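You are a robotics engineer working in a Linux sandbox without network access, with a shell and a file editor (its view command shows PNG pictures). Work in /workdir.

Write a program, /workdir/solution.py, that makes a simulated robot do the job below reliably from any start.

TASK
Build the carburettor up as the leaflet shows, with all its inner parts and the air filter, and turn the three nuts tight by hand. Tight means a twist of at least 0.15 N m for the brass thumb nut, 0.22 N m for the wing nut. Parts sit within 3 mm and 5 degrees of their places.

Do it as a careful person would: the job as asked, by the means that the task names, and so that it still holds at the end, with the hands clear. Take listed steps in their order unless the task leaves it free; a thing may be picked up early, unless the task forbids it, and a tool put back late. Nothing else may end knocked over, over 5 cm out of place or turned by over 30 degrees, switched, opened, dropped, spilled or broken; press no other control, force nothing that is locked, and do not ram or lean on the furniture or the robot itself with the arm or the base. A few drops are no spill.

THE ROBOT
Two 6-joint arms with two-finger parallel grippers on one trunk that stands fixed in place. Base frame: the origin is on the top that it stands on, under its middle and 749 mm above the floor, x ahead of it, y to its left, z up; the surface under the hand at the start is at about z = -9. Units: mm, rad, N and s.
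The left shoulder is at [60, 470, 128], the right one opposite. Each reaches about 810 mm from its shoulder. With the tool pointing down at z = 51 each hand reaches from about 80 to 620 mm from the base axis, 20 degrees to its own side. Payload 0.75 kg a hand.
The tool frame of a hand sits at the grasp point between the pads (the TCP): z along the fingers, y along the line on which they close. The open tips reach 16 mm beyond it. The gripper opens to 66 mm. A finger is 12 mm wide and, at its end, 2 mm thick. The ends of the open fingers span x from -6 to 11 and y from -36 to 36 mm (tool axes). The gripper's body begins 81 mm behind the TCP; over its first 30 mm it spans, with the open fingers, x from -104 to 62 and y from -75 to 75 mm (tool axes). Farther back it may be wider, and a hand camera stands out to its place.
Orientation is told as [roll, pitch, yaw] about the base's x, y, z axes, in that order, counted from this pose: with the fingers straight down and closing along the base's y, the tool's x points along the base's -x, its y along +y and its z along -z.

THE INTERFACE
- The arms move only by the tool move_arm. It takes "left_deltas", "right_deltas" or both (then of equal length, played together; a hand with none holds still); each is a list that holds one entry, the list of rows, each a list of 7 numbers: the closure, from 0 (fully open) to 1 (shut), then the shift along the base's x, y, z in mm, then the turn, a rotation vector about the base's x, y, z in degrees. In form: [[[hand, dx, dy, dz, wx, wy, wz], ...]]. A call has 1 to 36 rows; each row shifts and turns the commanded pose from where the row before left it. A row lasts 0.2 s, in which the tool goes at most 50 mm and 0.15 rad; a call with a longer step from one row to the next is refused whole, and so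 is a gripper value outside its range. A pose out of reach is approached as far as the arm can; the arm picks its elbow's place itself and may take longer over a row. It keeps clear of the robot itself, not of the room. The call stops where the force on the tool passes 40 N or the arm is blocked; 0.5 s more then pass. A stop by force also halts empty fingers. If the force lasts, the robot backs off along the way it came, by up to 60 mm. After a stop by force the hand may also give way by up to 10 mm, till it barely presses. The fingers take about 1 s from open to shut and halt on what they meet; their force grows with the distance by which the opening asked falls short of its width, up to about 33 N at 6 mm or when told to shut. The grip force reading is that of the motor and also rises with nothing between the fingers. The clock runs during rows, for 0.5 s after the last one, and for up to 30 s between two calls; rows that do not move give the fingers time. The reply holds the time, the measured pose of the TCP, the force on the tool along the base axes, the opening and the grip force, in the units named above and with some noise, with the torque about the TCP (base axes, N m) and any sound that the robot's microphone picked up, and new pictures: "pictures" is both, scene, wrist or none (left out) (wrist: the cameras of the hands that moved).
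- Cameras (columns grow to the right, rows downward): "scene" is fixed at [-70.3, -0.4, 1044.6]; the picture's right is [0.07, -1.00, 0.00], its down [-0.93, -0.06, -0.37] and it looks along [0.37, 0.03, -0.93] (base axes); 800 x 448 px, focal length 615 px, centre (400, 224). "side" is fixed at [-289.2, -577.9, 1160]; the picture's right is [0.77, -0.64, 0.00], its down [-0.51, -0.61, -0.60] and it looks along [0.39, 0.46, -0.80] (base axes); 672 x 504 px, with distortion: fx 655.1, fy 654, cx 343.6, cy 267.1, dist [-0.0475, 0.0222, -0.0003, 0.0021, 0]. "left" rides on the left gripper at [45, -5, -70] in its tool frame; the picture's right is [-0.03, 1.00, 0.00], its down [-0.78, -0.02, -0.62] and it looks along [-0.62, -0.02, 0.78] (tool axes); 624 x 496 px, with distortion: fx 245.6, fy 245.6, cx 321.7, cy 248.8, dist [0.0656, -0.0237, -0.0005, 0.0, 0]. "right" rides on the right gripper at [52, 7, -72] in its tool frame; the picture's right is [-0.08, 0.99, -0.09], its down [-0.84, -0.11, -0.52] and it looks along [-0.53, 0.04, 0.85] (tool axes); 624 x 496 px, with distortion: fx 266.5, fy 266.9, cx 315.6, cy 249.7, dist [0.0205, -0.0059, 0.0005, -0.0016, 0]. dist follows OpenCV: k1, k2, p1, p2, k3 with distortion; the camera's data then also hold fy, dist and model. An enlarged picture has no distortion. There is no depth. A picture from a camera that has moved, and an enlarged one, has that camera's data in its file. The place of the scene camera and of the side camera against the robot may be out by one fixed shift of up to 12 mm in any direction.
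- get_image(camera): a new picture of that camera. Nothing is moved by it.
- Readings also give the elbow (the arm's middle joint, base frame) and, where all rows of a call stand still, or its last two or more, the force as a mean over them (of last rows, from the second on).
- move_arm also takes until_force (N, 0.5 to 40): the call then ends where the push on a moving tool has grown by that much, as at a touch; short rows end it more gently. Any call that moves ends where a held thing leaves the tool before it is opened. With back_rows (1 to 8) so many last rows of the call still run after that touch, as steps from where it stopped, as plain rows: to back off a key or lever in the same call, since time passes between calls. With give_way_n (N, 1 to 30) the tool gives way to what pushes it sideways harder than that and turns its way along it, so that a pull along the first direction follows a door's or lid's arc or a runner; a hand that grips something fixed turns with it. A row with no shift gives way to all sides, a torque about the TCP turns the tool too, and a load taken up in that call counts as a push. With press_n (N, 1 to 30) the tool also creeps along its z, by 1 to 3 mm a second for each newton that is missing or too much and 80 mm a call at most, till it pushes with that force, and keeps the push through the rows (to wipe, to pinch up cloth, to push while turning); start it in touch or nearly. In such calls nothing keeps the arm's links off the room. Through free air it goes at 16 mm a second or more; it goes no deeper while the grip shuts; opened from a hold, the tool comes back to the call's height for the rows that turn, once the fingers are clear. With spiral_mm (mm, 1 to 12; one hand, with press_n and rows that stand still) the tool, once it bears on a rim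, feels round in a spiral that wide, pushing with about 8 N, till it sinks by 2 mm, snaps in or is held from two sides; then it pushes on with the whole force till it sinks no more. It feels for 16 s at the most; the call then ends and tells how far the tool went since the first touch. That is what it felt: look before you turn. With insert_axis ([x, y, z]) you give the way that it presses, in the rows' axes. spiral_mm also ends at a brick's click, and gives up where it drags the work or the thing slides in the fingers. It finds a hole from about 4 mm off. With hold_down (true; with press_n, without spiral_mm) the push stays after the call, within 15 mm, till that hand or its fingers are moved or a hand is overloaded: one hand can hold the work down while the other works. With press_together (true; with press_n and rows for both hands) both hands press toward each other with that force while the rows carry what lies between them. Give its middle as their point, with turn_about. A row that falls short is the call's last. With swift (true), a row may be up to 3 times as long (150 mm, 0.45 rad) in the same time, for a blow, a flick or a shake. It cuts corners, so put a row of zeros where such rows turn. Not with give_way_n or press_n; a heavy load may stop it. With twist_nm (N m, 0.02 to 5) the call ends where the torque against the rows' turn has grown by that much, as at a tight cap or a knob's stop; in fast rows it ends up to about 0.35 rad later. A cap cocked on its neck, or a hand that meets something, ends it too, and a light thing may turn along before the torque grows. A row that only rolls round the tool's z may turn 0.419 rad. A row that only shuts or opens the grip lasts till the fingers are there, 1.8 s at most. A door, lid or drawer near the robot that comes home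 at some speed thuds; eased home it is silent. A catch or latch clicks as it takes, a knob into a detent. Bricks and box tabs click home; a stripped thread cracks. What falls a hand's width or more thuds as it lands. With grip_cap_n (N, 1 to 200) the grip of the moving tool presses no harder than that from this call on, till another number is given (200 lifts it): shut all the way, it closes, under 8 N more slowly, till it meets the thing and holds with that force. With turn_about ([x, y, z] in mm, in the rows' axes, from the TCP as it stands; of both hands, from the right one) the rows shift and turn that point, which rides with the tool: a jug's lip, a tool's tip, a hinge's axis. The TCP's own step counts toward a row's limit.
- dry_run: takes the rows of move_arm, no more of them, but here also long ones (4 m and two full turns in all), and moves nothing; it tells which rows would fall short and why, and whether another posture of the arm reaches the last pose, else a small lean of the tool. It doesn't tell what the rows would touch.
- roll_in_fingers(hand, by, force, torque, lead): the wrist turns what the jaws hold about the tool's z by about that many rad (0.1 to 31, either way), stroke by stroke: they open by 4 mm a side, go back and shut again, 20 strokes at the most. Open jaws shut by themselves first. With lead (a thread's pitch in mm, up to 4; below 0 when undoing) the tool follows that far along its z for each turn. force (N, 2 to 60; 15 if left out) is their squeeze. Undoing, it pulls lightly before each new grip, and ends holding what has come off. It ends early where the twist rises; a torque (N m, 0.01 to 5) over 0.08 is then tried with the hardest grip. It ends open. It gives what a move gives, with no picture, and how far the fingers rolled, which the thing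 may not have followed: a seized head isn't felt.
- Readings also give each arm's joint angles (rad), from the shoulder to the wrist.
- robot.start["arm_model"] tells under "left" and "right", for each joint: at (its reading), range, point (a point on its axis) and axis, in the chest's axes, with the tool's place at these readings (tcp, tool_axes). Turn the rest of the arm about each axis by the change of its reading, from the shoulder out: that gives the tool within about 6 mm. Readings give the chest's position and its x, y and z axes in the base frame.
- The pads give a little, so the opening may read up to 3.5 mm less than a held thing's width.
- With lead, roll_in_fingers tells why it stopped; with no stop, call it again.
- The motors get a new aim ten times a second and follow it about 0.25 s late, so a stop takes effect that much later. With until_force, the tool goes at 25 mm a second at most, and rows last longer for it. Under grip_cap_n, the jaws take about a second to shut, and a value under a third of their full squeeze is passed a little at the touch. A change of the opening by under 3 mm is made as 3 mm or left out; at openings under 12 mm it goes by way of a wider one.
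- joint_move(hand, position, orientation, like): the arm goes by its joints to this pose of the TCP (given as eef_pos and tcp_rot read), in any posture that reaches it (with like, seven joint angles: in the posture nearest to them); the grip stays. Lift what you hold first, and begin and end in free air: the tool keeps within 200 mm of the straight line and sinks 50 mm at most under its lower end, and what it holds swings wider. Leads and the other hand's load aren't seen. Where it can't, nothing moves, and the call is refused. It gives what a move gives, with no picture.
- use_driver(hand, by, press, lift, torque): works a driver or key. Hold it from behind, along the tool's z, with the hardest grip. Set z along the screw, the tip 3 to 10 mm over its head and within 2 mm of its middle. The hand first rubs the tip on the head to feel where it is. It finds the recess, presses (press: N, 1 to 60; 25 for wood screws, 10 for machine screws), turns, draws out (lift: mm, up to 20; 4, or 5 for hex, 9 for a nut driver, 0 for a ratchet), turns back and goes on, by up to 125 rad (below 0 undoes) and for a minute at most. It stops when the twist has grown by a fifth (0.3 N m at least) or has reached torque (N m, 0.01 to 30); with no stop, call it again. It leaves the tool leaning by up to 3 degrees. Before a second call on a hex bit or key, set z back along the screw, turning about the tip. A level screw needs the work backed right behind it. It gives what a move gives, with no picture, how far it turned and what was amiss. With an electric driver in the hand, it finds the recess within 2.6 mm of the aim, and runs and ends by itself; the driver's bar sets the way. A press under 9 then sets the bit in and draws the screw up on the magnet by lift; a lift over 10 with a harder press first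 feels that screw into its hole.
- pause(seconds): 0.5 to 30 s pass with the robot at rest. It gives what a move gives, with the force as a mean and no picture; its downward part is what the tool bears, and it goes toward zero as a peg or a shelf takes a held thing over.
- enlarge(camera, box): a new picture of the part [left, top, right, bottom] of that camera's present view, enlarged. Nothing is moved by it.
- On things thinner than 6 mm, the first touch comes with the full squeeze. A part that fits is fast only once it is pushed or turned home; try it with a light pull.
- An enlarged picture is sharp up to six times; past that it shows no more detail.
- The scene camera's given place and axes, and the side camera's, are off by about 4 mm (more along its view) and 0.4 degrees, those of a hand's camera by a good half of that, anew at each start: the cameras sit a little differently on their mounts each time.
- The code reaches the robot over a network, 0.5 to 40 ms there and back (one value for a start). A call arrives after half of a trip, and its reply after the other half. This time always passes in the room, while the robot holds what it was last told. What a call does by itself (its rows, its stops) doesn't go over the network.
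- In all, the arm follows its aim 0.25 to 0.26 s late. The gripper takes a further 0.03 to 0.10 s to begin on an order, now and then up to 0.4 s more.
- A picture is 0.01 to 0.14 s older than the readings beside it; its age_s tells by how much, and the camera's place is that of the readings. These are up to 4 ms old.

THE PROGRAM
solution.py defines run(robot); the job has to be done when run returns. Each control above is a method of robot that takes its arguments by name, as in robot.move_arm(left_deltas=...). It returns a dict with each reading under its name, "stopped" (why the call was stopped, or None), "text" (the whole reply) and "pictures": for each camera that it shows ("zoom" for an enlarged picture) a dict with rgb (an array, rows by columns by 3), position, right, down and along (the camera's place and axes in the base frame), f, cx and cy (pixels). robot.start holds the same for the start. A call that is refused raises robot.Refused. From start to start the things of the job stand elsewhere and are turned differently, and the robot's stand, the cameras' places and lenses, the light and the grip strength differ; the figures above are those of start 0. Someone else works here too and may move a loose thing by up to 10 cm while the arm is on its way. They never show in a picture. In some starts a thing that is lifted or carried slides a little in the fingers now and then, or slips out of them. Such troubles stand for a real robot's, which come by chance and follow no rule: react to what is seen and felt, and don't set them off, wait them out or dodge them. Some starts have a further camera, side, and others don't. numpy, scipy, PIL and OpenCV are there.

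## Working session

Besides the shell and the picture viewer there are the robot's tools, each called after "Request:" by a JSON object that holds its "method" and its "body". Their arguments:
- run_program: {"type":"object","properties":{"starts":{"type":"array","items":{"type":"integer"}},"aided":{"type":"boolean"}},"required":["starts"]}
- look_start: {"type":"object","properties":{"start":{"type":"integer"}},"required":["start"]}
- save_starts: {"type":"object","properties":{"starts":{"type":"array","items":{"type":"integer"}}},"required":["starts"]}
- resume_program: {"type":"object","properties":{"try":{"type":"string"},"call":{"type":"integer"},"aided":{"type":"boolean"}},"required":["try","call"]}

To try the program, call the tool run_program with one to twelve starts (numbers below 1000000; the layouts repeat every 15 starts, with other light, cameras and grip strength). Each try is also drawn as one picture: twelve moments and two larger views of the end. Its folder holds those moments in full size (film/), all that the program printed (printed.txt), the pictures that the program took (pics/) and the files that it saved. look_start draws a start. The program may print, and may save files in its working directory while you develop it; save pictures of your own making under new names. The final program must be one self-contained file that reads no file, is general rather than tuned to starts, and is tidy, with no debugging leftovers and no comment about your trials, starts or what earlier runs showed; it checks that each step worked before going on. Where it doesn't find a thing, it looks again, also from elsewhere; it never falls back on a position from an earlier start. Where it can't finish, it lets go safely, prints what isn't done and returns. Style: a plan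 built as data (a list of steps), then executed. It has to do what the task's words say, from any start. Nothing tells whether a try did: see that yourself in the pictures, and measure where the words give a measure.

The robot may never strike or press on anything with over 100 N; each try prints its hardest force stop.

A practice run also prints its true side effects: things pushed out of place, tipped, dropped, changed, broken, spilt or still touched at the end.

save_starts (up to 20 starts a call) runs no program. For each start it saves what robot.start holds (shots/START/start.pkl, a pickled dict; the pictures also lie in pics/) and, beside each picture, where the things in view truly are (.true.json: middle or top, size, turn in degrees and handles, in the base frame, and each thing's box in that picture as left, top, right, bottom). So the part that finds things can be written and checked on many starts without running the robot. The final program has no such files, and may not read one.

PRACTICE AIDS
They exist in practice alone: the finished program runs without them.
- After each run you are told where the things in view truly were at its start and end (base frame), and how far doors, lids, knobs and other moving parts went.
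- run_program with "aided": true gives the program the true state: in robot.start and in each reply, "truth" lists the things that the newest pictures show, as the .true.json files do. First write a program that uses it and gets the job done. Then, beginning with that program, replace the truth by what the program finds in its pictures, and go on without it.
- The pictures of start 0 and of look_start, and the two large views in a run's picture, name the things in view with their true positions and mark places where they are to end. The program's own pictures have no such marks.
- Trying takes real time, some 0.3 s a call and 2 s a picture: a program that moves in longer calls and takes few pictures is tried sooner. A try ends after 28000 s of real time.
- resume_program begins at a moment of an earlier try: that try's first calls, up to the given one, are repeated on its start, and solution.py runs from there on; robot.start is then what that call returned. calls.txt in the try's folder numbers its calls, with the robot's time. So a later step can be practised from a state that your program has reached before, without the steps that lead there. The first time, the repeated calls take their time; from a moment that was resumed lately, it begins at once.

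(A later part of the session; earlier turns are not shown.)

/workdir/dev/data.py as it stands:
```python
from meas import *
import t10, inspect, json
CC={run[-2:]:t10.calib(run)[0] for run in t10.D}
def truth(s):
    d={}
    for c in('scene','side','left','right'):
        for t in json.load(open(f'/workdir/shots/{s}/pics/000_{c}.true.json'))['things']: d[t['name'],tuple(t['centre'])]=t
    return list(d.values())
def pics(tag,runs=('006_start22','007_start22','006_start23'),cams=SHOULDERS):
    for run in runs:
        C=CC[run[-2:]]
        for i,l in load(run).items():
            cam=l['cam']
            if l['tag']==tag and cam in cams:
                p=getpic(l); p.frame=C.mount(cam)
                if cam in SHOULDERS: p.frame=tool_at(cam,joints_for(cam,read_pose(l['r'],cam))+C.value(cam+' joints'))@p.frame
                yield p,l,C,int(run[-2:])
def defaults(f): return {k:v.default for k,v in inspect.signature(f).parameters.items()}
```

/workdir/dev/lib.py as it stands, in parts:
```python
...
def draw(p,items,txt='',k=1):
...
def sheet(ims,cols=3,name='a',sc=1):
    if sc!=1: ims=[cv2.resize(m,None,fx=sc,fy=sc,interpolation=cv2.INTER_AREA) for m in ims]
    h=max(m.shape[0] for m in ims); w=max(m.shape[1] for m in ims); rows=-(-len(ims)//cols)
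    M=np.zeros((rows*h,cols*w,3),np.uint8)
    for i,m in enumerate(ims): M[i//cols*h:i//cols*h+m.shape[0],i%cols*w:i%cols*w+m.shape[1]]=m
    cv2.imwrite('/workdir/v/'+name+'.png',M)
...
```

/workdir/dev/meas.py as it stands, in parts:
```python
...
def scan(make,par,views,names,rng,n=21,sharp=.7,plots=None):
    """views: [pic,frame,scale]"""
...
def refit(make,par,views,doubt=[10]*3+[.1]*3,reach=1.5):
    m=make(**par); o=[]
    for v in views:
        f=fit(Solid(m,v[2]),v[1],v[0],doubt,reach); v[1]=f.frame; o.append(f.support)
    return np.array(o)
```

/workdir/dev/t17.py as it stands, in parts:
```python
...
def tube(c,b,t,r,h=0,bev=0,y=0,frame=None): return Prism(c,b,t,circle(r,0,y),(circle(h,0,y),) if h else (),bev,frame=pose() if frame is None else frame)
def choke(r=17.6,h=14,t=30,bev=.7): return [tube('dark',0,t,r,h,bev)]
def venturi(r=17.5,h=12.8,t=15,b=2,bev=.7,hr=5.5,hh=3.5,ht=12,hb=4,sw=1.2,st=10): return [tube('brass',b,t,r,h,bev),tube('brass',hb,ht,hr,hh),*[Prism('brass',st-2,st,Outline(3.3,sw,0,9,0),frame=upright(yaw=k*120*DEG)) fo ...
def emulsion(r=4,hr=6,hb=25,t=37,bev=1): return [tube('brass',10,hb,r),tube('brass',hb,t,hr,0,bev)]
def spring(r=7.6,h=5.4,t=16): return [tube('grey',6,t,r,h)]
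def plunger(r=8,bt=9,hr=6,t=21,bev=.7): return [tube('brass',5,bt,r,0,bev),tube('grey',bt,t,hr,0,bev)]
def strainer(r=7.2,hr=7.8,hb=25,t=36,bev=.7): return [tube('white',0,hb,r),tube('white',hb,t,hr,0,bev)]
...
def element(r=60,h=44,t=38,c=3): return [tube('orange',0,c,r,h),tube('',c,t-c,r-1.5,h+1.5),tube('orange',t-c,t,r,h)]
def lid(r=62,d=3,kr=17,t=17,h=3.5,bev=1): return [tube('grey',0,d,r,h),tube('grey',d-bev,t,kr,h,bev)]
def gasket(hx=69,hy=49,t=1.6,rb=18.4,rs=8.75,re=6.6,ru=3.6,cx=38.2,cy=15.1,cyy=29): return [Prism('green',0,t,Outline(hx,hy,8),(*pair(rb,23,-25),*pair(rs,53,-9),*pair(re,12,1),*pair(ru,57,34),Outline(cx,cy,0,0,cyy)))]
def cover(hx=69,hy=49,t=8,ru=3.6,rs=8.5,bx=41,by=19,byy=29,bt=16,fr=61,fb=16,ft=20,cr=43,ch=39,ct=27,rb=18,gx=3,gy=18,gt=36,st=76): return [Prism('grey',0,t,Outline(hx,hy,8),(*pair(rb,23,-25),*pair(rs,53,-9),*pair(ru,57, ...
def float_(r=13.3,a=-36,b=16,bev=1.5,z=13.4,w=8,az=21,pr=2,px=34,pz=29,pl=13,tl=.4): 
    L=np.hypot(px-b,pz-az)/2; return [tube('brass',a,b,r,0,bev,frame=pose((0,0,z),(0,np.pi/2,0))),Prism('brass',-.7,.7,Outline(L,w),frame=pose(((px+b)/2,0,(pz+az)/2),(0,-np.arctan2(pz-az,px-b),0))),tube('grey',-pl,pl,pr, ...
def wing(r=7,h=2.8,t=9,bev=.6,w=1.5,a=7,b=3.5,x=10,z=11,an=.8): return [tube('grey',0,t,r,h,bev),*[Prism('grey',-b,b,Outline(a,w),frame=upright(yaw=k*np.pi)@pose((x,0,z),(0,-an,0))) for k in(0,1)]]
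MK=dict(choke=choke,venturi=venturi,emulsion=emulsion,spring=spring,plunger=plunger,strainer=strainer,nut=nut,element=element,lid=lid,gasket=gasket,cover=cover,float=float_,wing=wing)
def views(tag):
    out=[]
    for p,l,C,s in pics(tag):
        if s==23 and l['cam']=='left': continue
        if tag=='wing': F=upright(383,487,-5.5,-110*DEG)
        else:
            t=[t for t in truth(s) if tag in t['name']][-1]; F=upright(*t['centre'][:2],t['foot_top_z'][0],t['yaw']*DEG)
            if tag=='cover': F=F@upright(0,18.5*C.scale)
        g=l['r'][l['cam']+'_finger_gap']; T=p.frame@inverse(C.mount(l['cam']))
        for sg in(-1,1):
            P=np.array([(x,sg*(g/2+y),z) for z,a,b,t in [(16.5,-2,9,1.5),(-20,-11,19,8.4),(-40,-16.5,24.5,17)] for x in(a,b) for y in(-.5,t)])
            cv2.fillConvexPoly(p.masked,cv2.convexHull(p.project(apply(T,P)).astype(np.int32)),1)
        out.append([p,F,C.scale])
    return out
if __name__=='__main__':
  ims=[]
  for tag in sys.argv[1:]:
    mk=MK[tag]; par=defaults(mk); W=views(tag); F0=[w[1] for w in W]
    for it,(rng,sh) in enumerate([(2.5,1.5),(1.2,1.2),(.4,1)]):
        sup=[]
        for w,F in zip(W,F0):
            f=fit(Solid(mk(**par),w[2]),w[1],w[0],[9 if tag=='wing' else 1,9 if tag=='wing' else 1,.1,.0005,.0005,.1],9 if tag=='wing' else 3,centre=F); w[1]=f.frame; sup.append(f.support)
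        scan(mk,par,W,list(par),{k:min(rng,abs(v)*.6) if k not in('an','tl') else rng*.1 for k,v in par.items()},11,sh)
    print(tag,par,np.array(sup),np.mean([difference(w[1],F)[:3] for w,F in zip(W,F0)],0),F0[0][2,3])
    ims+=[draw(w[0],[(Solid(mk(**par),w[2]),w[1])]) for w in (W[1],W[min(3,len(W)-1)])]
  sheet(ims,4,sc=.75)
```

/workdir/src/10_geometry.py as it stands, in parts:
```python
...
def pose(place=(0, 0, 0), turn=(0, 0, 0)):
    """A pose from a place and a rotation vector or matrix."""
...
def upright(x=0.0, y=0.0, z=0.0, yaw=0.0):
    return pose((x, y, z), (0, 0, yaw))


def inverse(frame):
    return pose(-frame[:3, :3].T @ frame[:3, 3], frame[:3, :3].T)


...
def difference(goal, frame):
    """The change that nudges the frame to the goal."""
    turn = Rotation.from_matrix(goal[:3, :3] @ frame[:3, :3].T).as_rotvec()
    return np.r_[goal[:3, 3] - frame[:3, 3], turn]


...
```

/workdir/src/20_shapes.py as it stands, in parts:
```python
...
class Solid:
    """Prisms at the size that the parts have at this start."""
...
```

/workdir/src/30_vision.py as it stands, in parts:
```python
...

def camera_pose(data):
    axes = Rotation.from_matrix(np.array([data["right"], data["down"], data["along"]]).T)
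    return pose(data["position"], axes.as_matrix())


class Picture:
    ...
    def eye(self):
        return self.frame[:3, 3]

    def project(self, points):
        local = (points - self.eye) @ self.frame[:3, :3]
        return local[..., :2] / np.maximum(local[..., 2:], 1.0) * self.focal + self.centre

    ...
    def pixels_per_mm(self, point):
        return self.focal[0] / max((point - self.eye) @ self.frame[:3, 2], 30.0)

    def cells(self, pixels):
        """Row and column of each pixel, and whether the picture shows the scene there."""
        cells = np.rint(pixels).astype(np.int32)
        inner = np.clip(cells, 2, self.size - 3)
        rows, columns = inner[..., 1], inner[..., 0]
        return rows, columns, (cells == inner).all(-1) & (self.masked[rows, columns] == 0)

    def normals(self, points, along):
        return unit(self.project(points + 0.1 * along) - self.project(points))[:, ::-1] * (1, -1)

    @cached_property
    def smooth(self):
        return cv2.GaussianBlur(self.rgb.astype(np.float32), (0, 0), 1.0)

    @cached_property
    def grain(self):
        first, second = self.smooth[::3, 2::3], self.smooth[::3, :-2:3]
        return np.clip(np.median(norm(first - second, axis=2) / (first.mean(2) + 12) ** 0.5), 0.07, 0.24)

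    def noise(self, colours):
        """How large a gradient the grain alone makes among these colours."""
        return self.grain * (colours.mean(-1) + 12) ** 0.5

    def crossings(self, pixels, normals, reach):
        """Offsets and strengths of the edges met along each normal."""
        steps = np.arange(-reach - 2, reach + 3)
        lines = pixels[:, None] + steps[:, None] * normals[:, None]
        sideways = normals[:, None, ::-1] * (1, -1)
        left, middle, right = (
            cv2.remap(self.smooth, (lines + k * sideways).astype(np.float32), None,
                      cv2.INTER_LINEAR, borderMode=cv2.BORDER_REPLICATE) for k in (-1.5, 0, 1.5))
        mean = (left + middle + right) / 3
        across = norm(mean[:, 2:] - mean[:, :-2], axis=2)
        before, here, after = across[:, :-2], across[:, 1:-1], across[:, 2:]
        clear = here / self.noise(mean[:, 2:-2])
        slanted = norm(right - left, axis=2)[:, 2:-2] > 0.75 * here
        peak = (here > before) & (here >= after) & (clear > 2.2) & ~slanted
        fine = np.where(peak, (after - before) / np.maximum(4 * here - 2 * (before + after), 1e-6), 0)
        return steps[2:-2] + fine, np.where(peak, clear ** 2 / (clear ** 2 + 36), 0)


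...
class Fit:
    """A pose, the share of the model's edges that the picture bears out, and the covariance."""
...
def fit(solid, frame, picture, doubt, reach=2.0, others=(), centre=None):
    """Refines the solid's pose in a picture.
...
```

View /workdir/v/a.png

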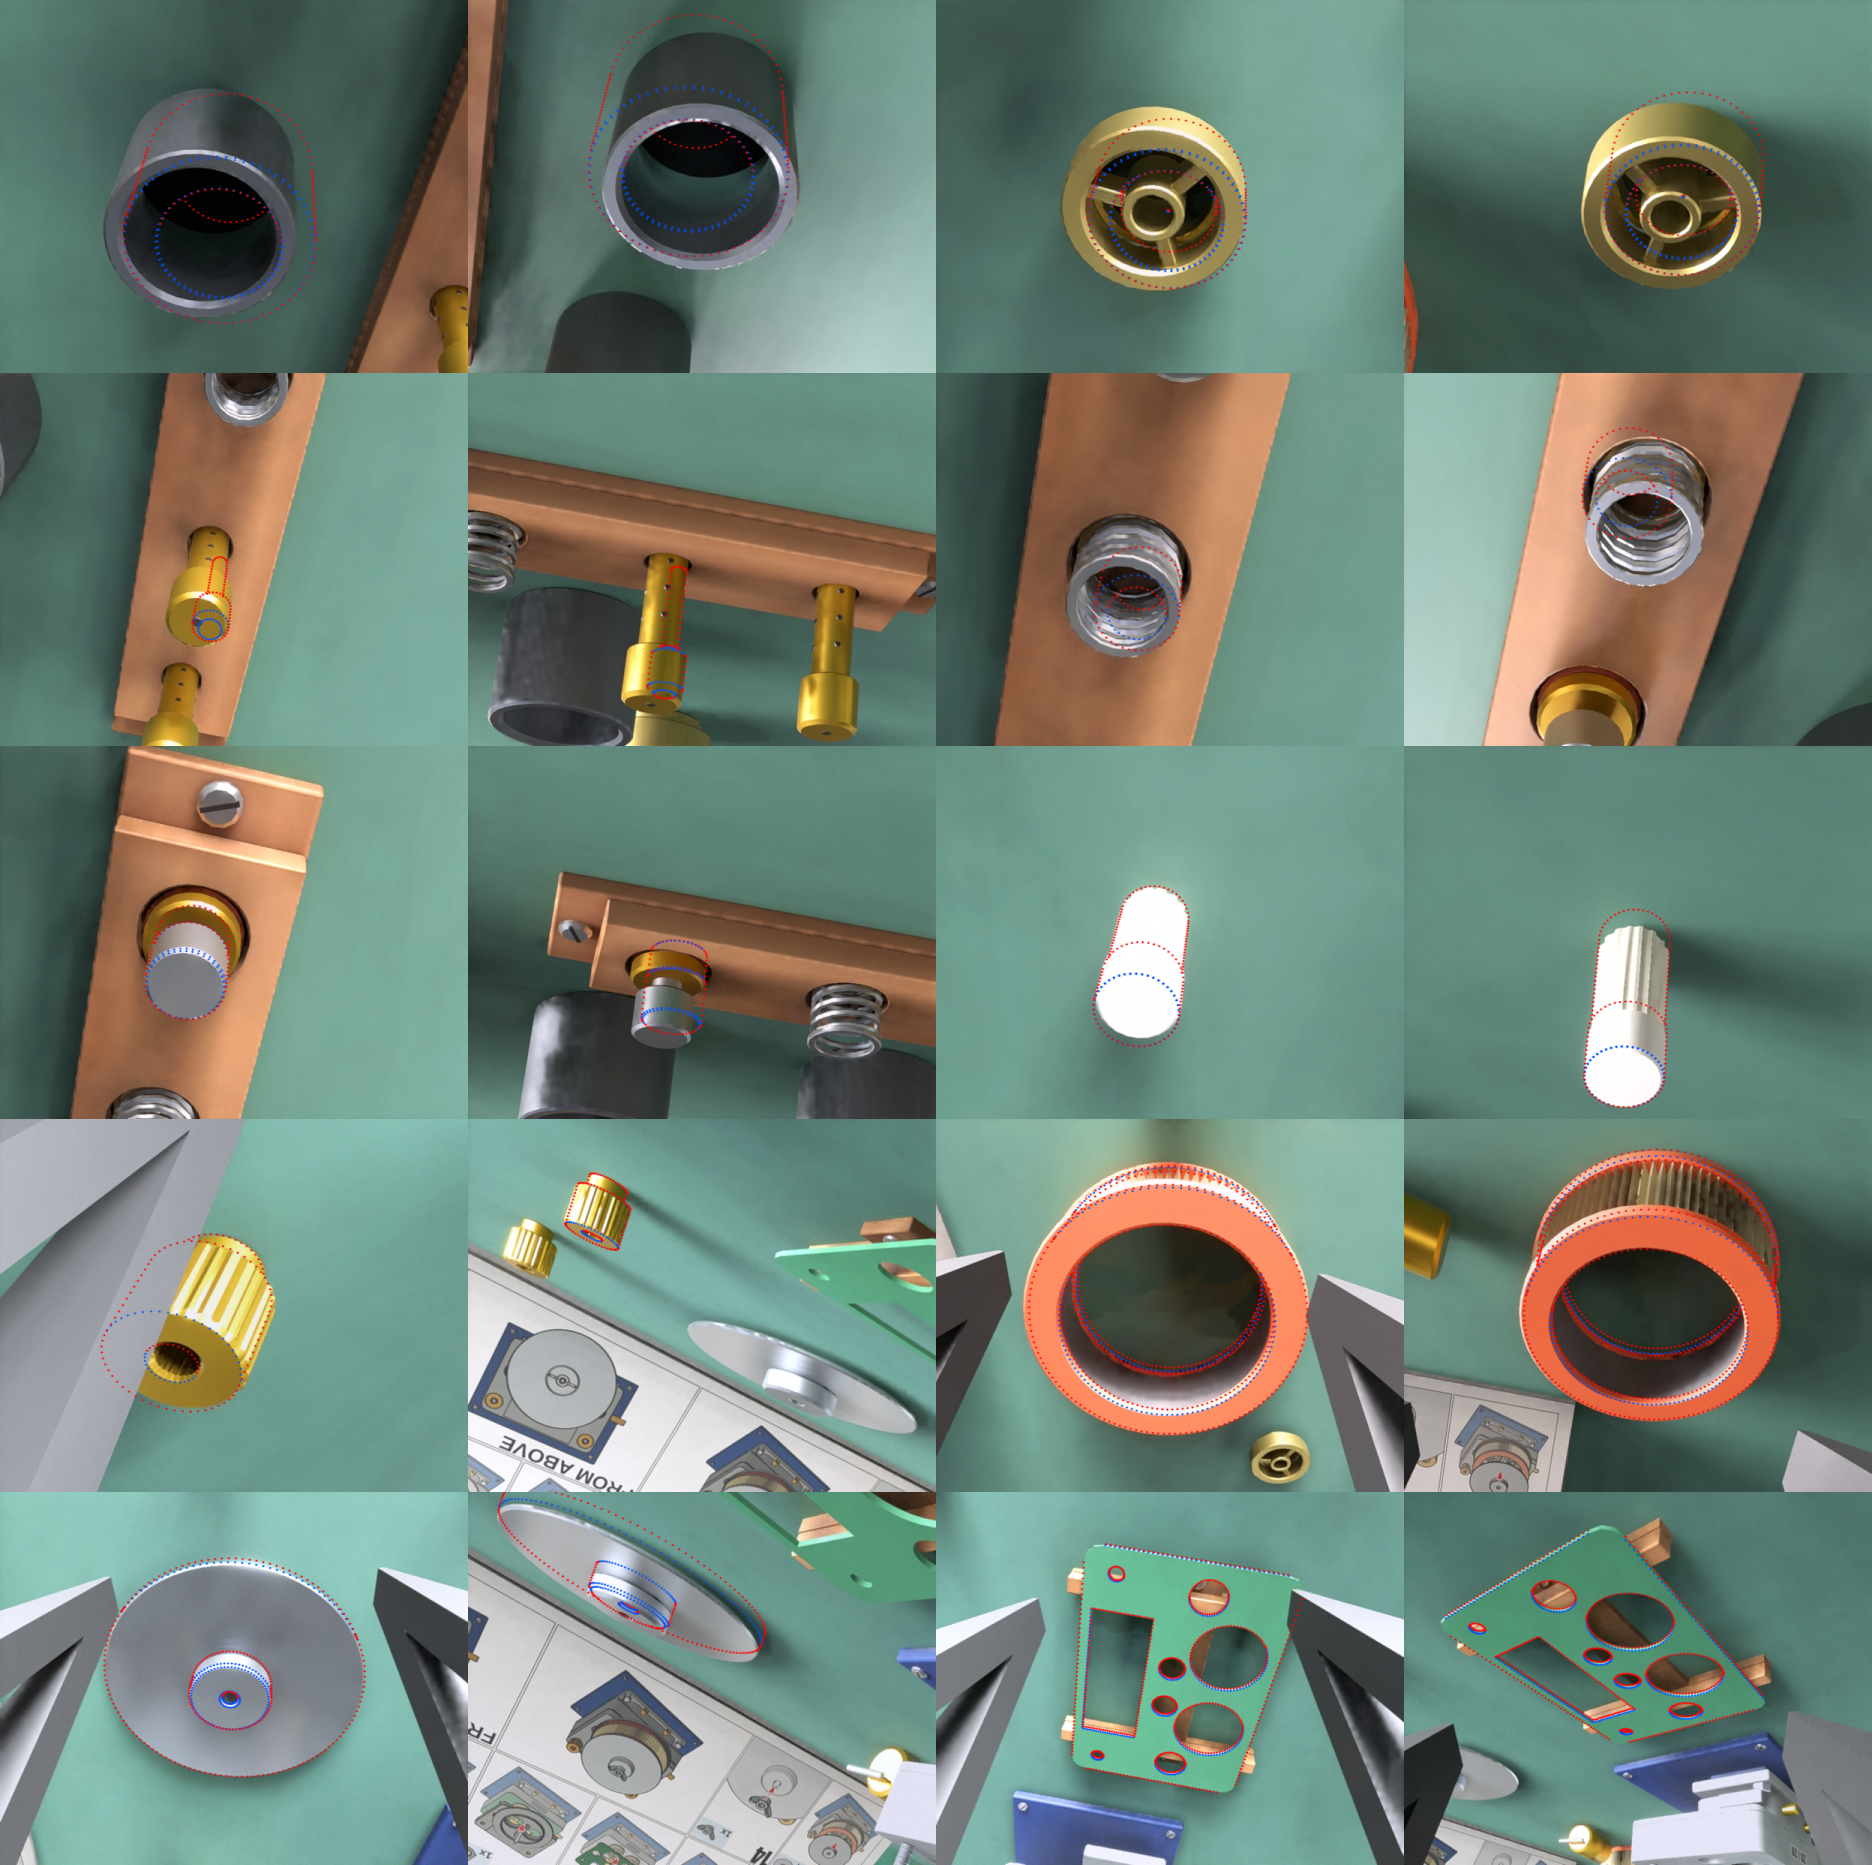

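```bash
cd /workdir && python - <<'E'
p='src/30_vision.py'; s=open(p).read()
s=s.replace('''    def crossings(self''','''    @cached_property
    def edge_distances(self):
        """For each direction of an edge's normal, the distance to the nearest such edge."""
        dx, dy = (cv2.Sobel(self.smooth, cv2.CV_32F, *order) / 4 for order in ((1, 0), (0, 1)))
        cosine, sine = (dx * dx - dy * dy).sum(2), 2 * (dx * dy).sum(2)
        angle = np.arctan2(sine, cosine) / 2
        clear = 20 * np.hypot(sine, cosine) ** 0.5 / self.noise(self.smooth)
        edges = cv2.Canny(np.int16(clear * np.cos(angle)), np.int16(clear * np.sin(angle)),
                          20 * 2.8, 20 * 5, L2gradient=True)
        sector = np.where(edges, np.rint(angle / np.pi * SECTORS) % SECTORS, 255).astype(np.uint8)
        others = [~np.isin(np.arange(256), np.arange(k - 1, k + 2) % SECTORS) for k in range(SECTORS)]
        return np.array([cv2.convertScaleAbs(cv2.distanceTransform(
            cv2.LUT(sector, np.uint8(other)), cv2.DIST_L2, 3)) for other in others])

    def crossings(self''')
s=s.replace('''

def camera_pose''','''
SECTORS = 16


def camera_pose''')
s+='''def lattice(*halves_and_steps):
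    """The points of a regular grid around zero, from a half width and a step for each axis."""
    axes = [np.arange(-(half // step), half // step + 1) * step for half, step in halves_and_steps]
    return np.stack(np.meshgrid(*axes), -1).reshape(-1, len(axes))


def spread_over(count, most):
    return np.linspace(0, count - 1, min(count, most)).astype(int)


def edge_scores(solid, frame, shifts, picture, tolerance):
    """How well the solid's edges lie on the picture's, for each shift of the frame."""
    points, along, weights = solid.edges(frame, picture)
    normals = picture.normals(points, along)
    sectors = np.rint(np.arctan2(normals[:, 1], normals[:, 0]) / np.pi * SECTORS).astype(int) % SECTORS
    tolerance = max(tolerance * picture.pixels_per_mm(frame[:3, 3]), 2.0)
    scores, kept = np.zeros(len(shifts)), np.arange(len(shifts))
    for most, survivors in (31, len(shifts)), (150, 20 + len(shifts) // 20):
        kept, some = np.argsort(-scores)[:survivors], spread_over(len(points), most)
        rows, columns, seen = picture.cells(picture.project(points[some] + shifts[kept, None]))
        right, crosswise = (np.maximum(1 - picture.edge_distances[k, rows, columns] / tolerance, 0)
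                            for k in (sectors[some], sectors[some] - SECTORS // 2))
        scores[:] = 0
        scores[kept] = np.where(seen, right - 0.3 * crosswise, 0.15) @ weights[some] / weights[some].sum()
    return scores


def peaks(scores, places, count, apart):
    """The indices of the best places that lie so far apart."""
    scores, chosen = np.array(scores, float), []
    while len(chosen) < count and len(scores) and scores.max() > 0:
        chosen.append(scores.argmax())
        scores[norm(places - places[chosen[-1]], axis=1) < apart] = 0
    return chosen


def locate(solid, frames, picture, radius, doubt, others=(), rise=0.0, step=1.0):
    """The best fit of the solid within a radius and a rise of any of these poses."""
    shifts, starts = lattice((radius, step), (radius, step), (rise, 2 * step)), []
    for frame in frames:
        scores = edge_scores(solid, frame, shifts, picture, 1.3 * step)
        starts += [(scores[k], pose(shifts[k]) @ frame, frame) for k in peaks(scores, shifts, 3, 1.5 * step)]
    starts.sort(key=lambda start: -start[0])
    fits = [fit(solid, start, picture, doubt, step, others, frame) for _, start, frame in starts[:3]]
    return max(fits, key=lambda one: one.support, default=Fit(frames[0], 0.0, np.eye(6) * 1e4))


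'''
open(p,'w').write(s)
p='dev/t17.py'; s=open(p).read()
s=s[:s.index("if __name__")].replace("out.append([p,F,C.scale])","out.append([p,pose((2,-1.5,2.5))@F,C.scale])")
s=s.replace("def plunger(r=8,bt=9,hr=6,t=21,bev=.7): return [tube('brass',5,bt,r,0,bev),tube('grey',bt,t,hr,0,bev)]","def plunger(r=7.6,bt=9,hr=6,hb=12,t=21,bev=.7): return [tube('brass',5,bt,r,0,bev),tube('grey',hb,t,hr,0,bev)]")
s+='''if __name__=='__main__':
  ims=[]
  for tag in sys.argv[1:]:
    mk=MK[tag]; par=defaults(mk); W=views(tag); F0=[w[1] for w in W]
    for it,(rng,sh) in enumerate([(1,1.5),(2,1.5),(1.2,1.2),(.4,1)]):
        sup=[]
        for w,F in zip(W,F0):
            f=locate(Solid(mk(**par),w[2]),[F@upright(yaw=a*.12) for a in (range(-3,4) if tag=='wing' else [0])],w[0],12 if tag=='wing' else 3,[9,9,.3,.0005,.0005,.1],step=.7); w[1]=f.frame; sup.append(f.support)
        scan(mk,par,W,[k for k in par if k!='t' or tag in('cover','wing')],{k:min(rng,abs(v)*.4,.3 if k=='r' and tag!='wing' else 9) if k not in('an','tl') else rng*.1 for k,v in par.items()},11,sh)
    print(tag,par,np.array(sup),np.mean([difference(w[1],F)[:3] for w,F in zip(W,F0)],0),np.std([difference(w[1],F)[:3] for w,F in zip(W,F0)],0))
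    ims+=[draw(w[0],[(Solid(mk(**par),w[2]),w[1])]) for w in ([W[min(3,len(W)-1)]] if len(sys.argv)>5 else W[1:5])]
  sheet(ims,4,sc=.75)
'''
open(p,'w').write(s)
E
cd dev; time python t17.py choke venturi emulsion spring plunger strainer nut element lid gasket; cp ../v/a.png ../v/b.png; python t17.py cover float wing
```

```text
choke {'r': 17.62, 'h': 14.2, 't': 30, 'bev': 0.76} [0.69 0.71 0.71] [ 2.06 -1.03  0.12] [0.15 0.4  0.07]
venturi {'r': 17.64, 'h': 12.98, 't': 15, 'b': 2.14, 'bev': 0.63, 'hr': 6.01, 'hh': 3.93, 'ht': 14.53, 'hb': 1.52, 'sw': 1.26, 'st': 9.89} [0.66 0.69 0.66 0.69] [ 1.92 -1.1   0.27] [0.35 0.25 0.13]
emulsion {'r': 3.99, 'hr': 5.98, 'hb': 25.63, 't': 37, 'bev': 0.82} [0.76 0.78 0.73 0.72] [ 1.24 -1.36 -0.07] [0.64 0.33 0.12]
spring {'r': 7.76, 'h': 5.65, 't': 16} [0.76 0.71 0.75] [ 1.12 -1.59  0.01] [0.42 0.58 0.07]
plunger {'r': 7.58, 'bt': 9.12, 'hr': 6.0, 'hb': 11.99, 't': 21, 'bev': 0.65} [0.93 0.91 0.91 0.86] [ 1.12 -0.69 -0.07] [0.89 0.4  0.06]
strainer {'r': 7.39, 'hr': 7.88, 'hb': 25.35, 't': 36, 'bev': 0.52} [0.65 0.58 0.69 0.66] [ 0.98 -0.89  0.02] [1.3  0.55 0.04]
nut {'r': 9.74, 'h': 3.05, 't': 19, 'cr': 6.88, 'ct': 5.04} [0.47 0.51 0.44 0.62 0.6  0.6  0.48] [-2.07 -0.56 -0.18] [0.8  2.16 0.24]
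element {'r': 59.9, 'h': 46.06, 't': 38, 'c': 4.4} [0.75 0.72 0.78 0.76] [ 1.9  -1.81 -0.29] [0.14 0.16 0.18]
lid {'r': 61.85, 'd': 3.34, 'kr': 18.16, 't': 17, 'h': 4.24, 'bev': 2.65} [0.63 0.67 0.68 0.4  0.67 0.68 0.61] [-0.01  0.12 -0.48] [2.   1.85 0.49]
gasket {'hx': 68.88, 'hy': 48.85, 't': 1.6, 'rb': 18.41, 'rs': 8.75, 're': 6.57, 'ru': 3.53, 'cx': 37.73, 'cy': 15.0, 'cyy': 29.01} [0.91 0.92 0.88 0.87 0.92 0.93 0.87] [-0.83 -0.17 -1.28] [1.37 1.54 0.42]
cover {'hx': 69.25, 'hy': 49.18, 't': 9.87, 'ru': 3.4, 'rs': 8.81, 'bx': 40.34, 'by': 18.65, 'byy': 28.07, 'bt': 12.84, 'fr': 60.5, 'fb': 15.94, 'ft': 16.26, 'cr': 41.69, 'ch': 41.92, 'ct': 22.4, 'rb': 18.47, 'gx': 2.49, 'gy': 19.7, 'gt': 33.77, 'st': 72.9} [0.76 0.69 0.71 0.45 0.57 0.75 0.68 0.74] [-0.82 -0.55 -0.48] [1.15 2.37 0.8 ]
float {'r': 13.33, 'a': -36.91, 'b': 16.17, 'bev': 1.41, 'z': 13.56, 'w': 7.76, 'az': 20.64, 'pr': 1.96, 'px': 33.96, 'pz': 28.77, 'pl': 13.0, 'tl': -0.06} [0.45 0.5  0.36 0.43 0.31] [ 0.08 -1.56  0.02] [0.4  2.06 0.17]
wing {'r': 7.41, 'h': 3.3, 't': 10.87, 'bev': 0.62, 'w': 1.38, 'a': 6.02, 'b': 3.62, 'x': 10.01, 'z': 10.53, 'an': 0.88} [0.75 0.68 0.78 0.68 0.76] [-1.12 10.21  0.06] [0.77 0.87 0.05]
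real	0m28.738s
user	0m28.547s
sys	0m0.260s
```

View /workdir/v/b.png

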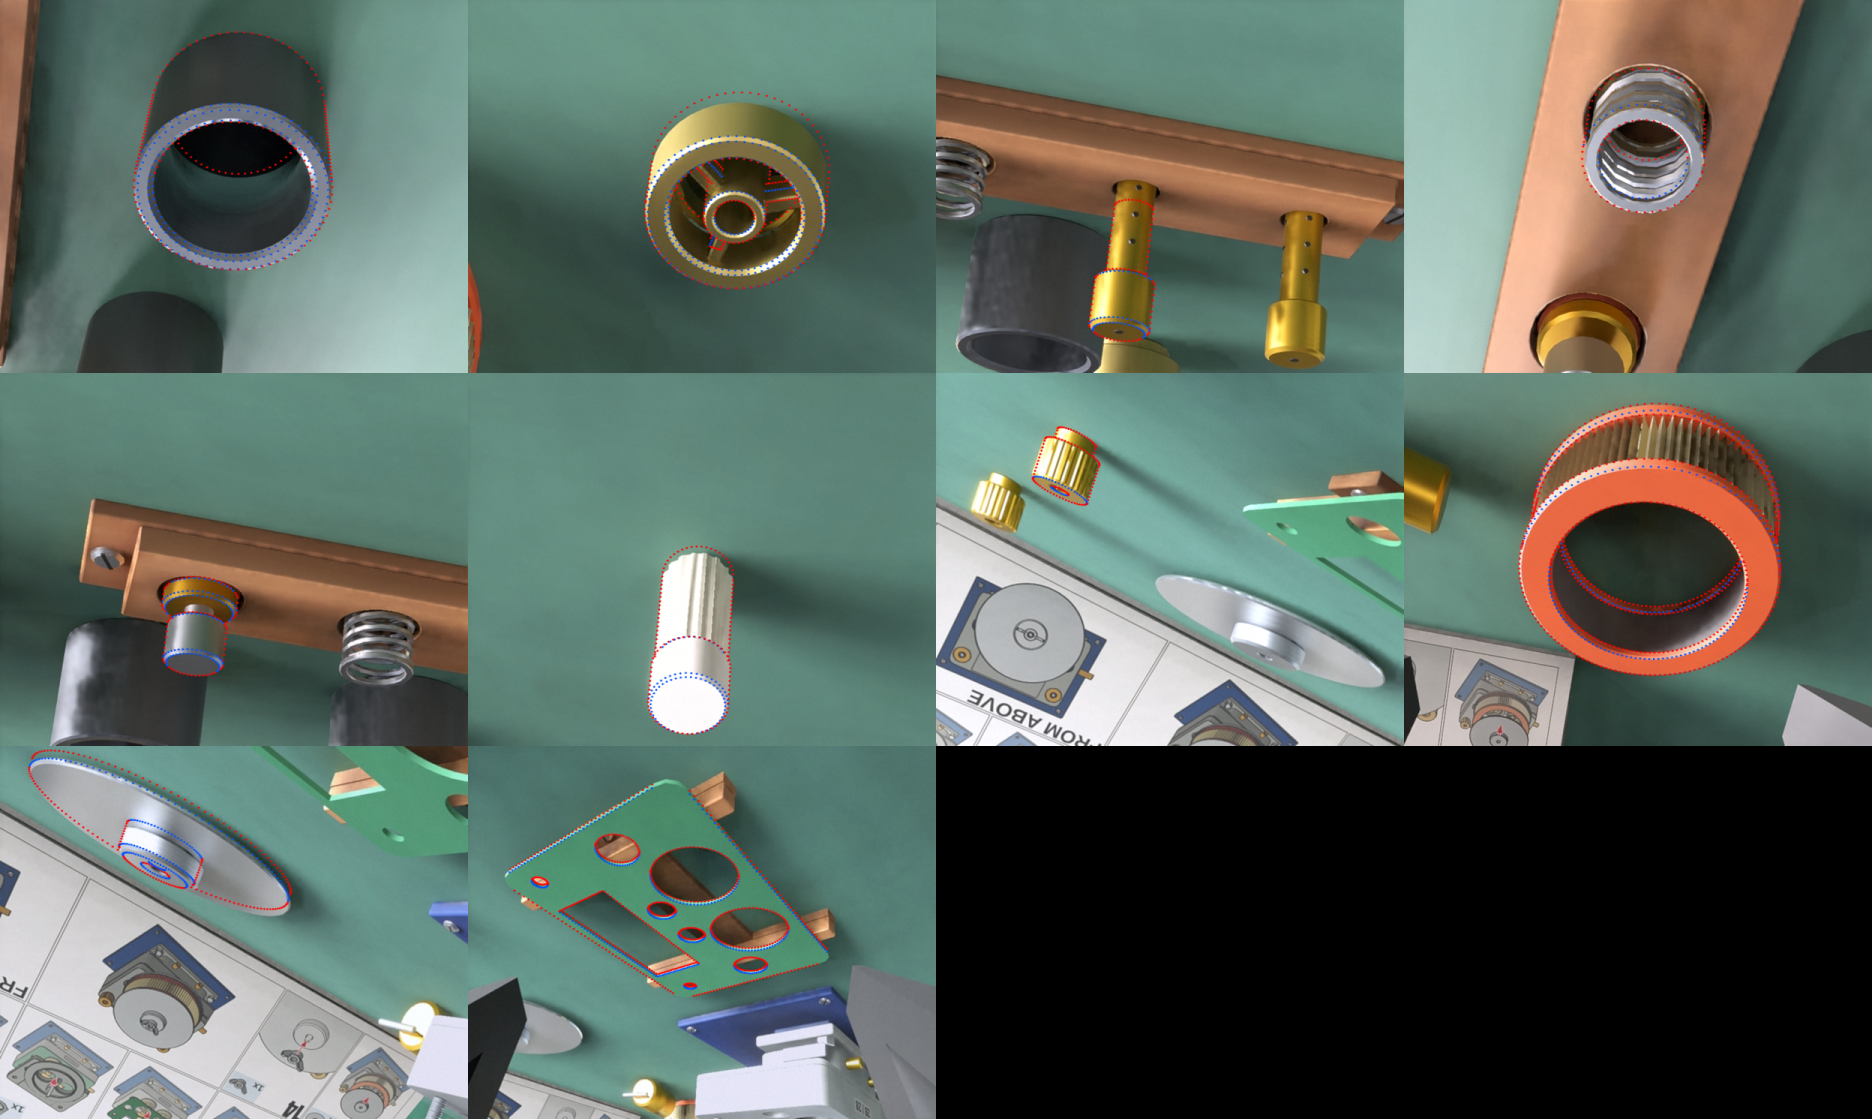

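View /workdir/v/a.png

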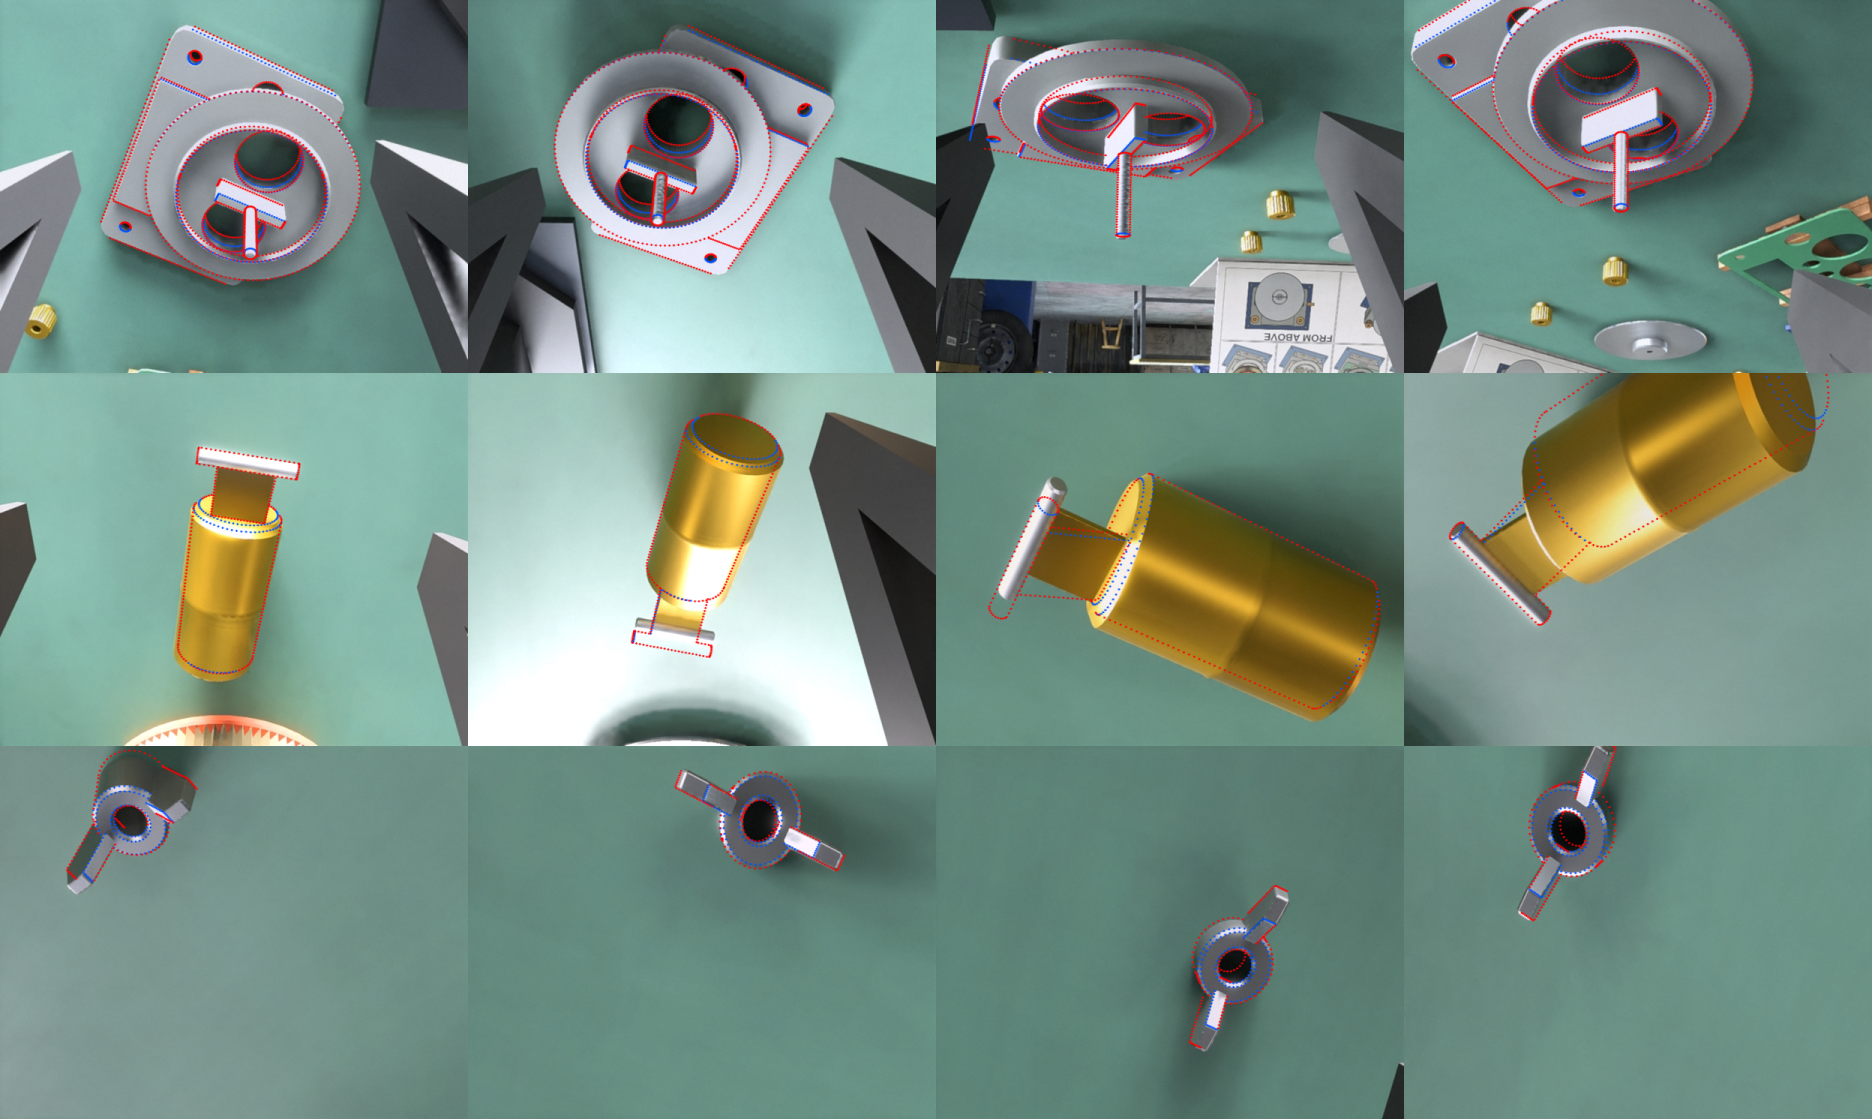

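```bash
cd /workdir/dev && python - <<'E'
p='t17.py'; s=open(p).read()
s=s.replace("pose((2,-1.5,2.5))@F","(pose((2,-1.5,2.5)) if l['cam']=='left' else pose((1,-1,0)))@F")
s=s.replace("def lid(r=62,d=3,kr=17,t=17,h=3.5,bev=1): return [tube('grey',0,d,r,h),tube('grey',d-bev,t,kr,h,bev)]","def lid(r=62,b=3,d=5,kr=18,t=17,h=3.5,bev=1): return [tube('grey',b,d,r,h),tube('grey',d-bev,t,kr,0,bev),tube('grey',t-.1,t,h)]")
s=s.replace("r=17.5,h=12.8,t=15,b=2,bev=.7,hr=5.5,hh=3.5,ht=12,hb=4,sw=1.2,st=10","r=17.6,h=13,t=15,b=4.5,bev=.7,hr=6,hh=3.9,ht=14.5,hb=2,sw=1.2,st=12")
s=s.replace("t=8,ru=3.6,rs=8.5,bx=41,by=19,byy=29,bt=16,fr=61,fb=16,ft=20,cr=43,ch=39,ct=27,rb=18,gx=3,gy=18,gt=36,st=76","t=12,ru=3.5,rs=8.7,bx=40.5,by=18,byy=28.5,bt=16,fr=61,fb=16,ft=20,cr=44,ch=41,ct=26,rb=18.4,gx=3,gy=19,gt=37,st=76")
s=s.replace("[9,9,.3,.0005,.0005,.1],step=.7)","[9,9,1,*([.1]*2 if tag=='float' else [.002]*2),.1],step=.7)").replace("range(-3,4) if tag=='wing'","range(-3,4) if tag in('wing','float')").replace("12 if tag=='wing' else 3","12 if tag in('wing','float') else 4")
s=s.replace("r=7,h=2.8,t=9,bev=.6,w=1.5,a=7,b=3.5,x=10,z=11,an=.8","r=7.4,h=3.2,t=10.8,bev=.6,w=1.5,a=8.5,b=3.5,x=9.5,z=11.5,an=.95")
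open(p,'w').write(s)
E
python t17.py cover float wing lid venturi
```

```text
cover {'hx': 68.97, 'hy': 49.19, 't': 12.91, 'ru': 3.45, 'rs': 9.1, 'bx': 40.33, 'by': 18.07, 'byy': 28.49, 'bt': 16.06, 'fr': 60.69, 'fb': 17.99, 'ft': 18.34, 'cr': 41.91, 'ch': 42.08, 'ct': 24.33, 'rb': 18.66, 'gx': 3.24, 'gy': 19.44, 'gt': 36.57, 'st': 75.75} [0.78 0.78 0.78 0.65 0.68 0.79 0.76 0.82] [ 0.51 -1.05 -0.83] [1.31 2.4  1.05]
float {'r': 13.21, 'a': -37.42, 'b': 16.13, 'bev': 1.99, 'z': 13.36, 'w': 7.73, 'az': 21.02, 'pr': 1.95, 'px': 33.83, 'pz': 28.49, 'pl': 12.96, 'tl': -0.06} [0.53 0.53 0.44 0.45 0.27] [ 1.11 -2.5  -0.53] [1.45 1.21 0.81]
wing {'r': 7.42, 'h': 3.28, 't': 10.9, 'bev': 0.64, 'w': 1.46, 'a': 7.31, 'b': 3.47, 'x': 9.76, 'z': 10.09, 'an': 0.95} [0.74 0.62 0.73 0.66 0.75] [-1.18 10.29  0.04] [0.76 0.99 0.28]
lid {'r': 62.0, 'b': 4.3, 'd': 5.29, 'kr': 18.77, 't': 17, 'h': 4.22, 'bev': 1.32} [0.78 0.79 0.81 0.23 0.83 0.76 0.71] [-0.27 -0.69  0.59] [0.94 1.72 0.69]
venturi {'r': 17.61, 'h': 12.97, 't': 15, 'b': 4.92, 'bev': 0.66, 'hr': 6.01, 'hh': 3.92, 'ht': 14.48, 'hb': 1.45, 'sw': 1.1, 'st': 13.35} [0.81 0.8  0.77 0.78] [ 1.84 -1.1   0.58] [0.47 0.32 0.16]
```

View /workdir/v/a.png

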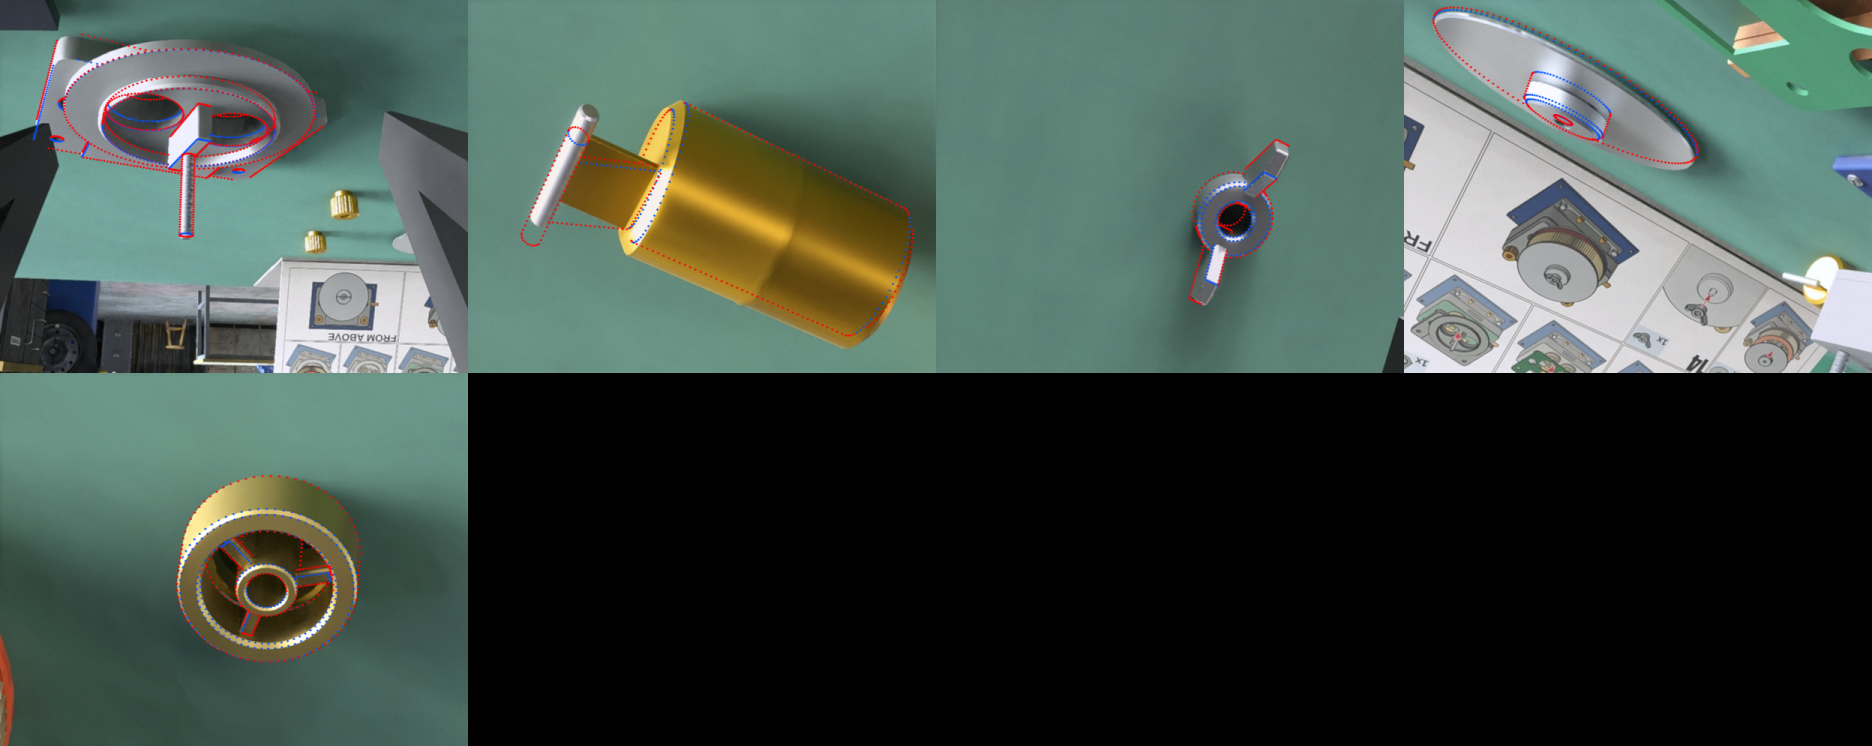

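```bash
cd /workdir/dev && cat > t18.py <<'E'
from t17 import *
print([(t['tilt'],t['foot_top_z'],t['size']) for s in (0,1,2,7,8) for t in truth(s) if 'float' in t['name']])
ims=[]
def go(tag,par,idx,frames,keys,rad=5,tilt=.03):
    mk=MK[tag]; par={**defaults(mk),**par}; W=views(tag)
    for w in W:
        F=w[1]; f=locate(Solid(mk(**par),w[2]),[F@d for d in frames],w[0],rad,[9,9,5,tilt,tilt,.1],step=1,rise=4); w[1]=f.frame
        if tag=='float': print('%.2f'%f.support,difference(inverse(F)@f.frame,pose())*[1,1,1,57,57,57])
    for it in range(3): scan(mk,par,W,keys.split(),.8,9,1); s=refit(mk,par,W,[9,9,5,tilt,tilt,.1],1)
    print(tag,par,s)
    for i in idx: ims.append(draw(W[i][0],[(Solid(mk(**par),W[i][2]),W[i][1])],k=1.5))
go('cover',dict(t=13,fb=16,ft=19,cr=45,ch=42,ct=25,gt=37,gy=19.5),[3,4],[pose()],'t ru rs bx by byy bt fr fb ft cr ch ct rb gx gy gt')
go('float',{},[3,2],[pose((0,0,13),(r*DEG,0,0))@pose((0,0,-13),(0,0,y*DEG)) for r in range(-24,25,6) for y in(-3,0,3)],'r a b bev w az pr px pz pl',8,.2)
go('lid',dict(b=4,d=6,kr=19),[3,1],[pose()],'b d kr h bev')
sheet(ims,2)
E
python t18.py
```

```text
[(0, [-9.0, 21.0], [72.0, 27.0, 31.0]), (0, [-7.0, 22.0], [67.0, 25.0, 29.0]), (0, [-7.0, 22.0], [70.0, 26.0, 30.0]), (0, [-6.0, 23.0], [68.0, 25.0, 29.0]), (0, [-7.0, 22.0], [69.0, 26.0, 29.0])]
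cover {'hx': 69, 'hy': 49, 't': 13.16, 'ru': 3.49, 'rs': 9.13, 'bx': 40.39, 'by': 18.28, 'byy': 28.6, 'bt': 16.25, 'fr': 60.73, 'fb': 17.95, 'ft': 18.47, 'cr': 43.28, 'ch': 42.12, 'ct': 24.11, 'rb': 18.71, 'gx': 3.24, 'gy': 19.49, 'gt': 36.67, 'st': 76} [0.76 0.76 0.75 0.69 0.72 0.78 0.74 0.77]
0.59 [ 4.61  2.45 10.64 19.66 -7.59 -1.97]
0.70 [ 5.08  2.41  8.1   2.46  0.55 -0.56]
0.51 [ 1.72  1.68 -3.29  0.02  3.22 -0.2 ]
0.45 [ 5.01 -1.84  6.81 10.75 -2.36 -1.93]
0.34 [ 5.96  9.51 -7.17  9.81 -1.86 -2.15]
float {'r': 13.3, 'a': -36.09, 'b': 16.1, 'bev': 1.43, 'z': 13.4, 'w': 8.0, 'az': 21.23, 'pr': 1.87, 'px': 33.98, 'pz': 28.96, 'pl': 13.53, 'tl': 0.4} [0.58 0.73 0.52 0.5  0.37]
lid {'r': 62, 'b': 4.03, 'd': 6.17, 'kr': 19.1, 't': 17, 'h': 3.69, 'bev': 1.53} [0.8  0.8  0.85 0.8  0.86 0.8  0.74]
```

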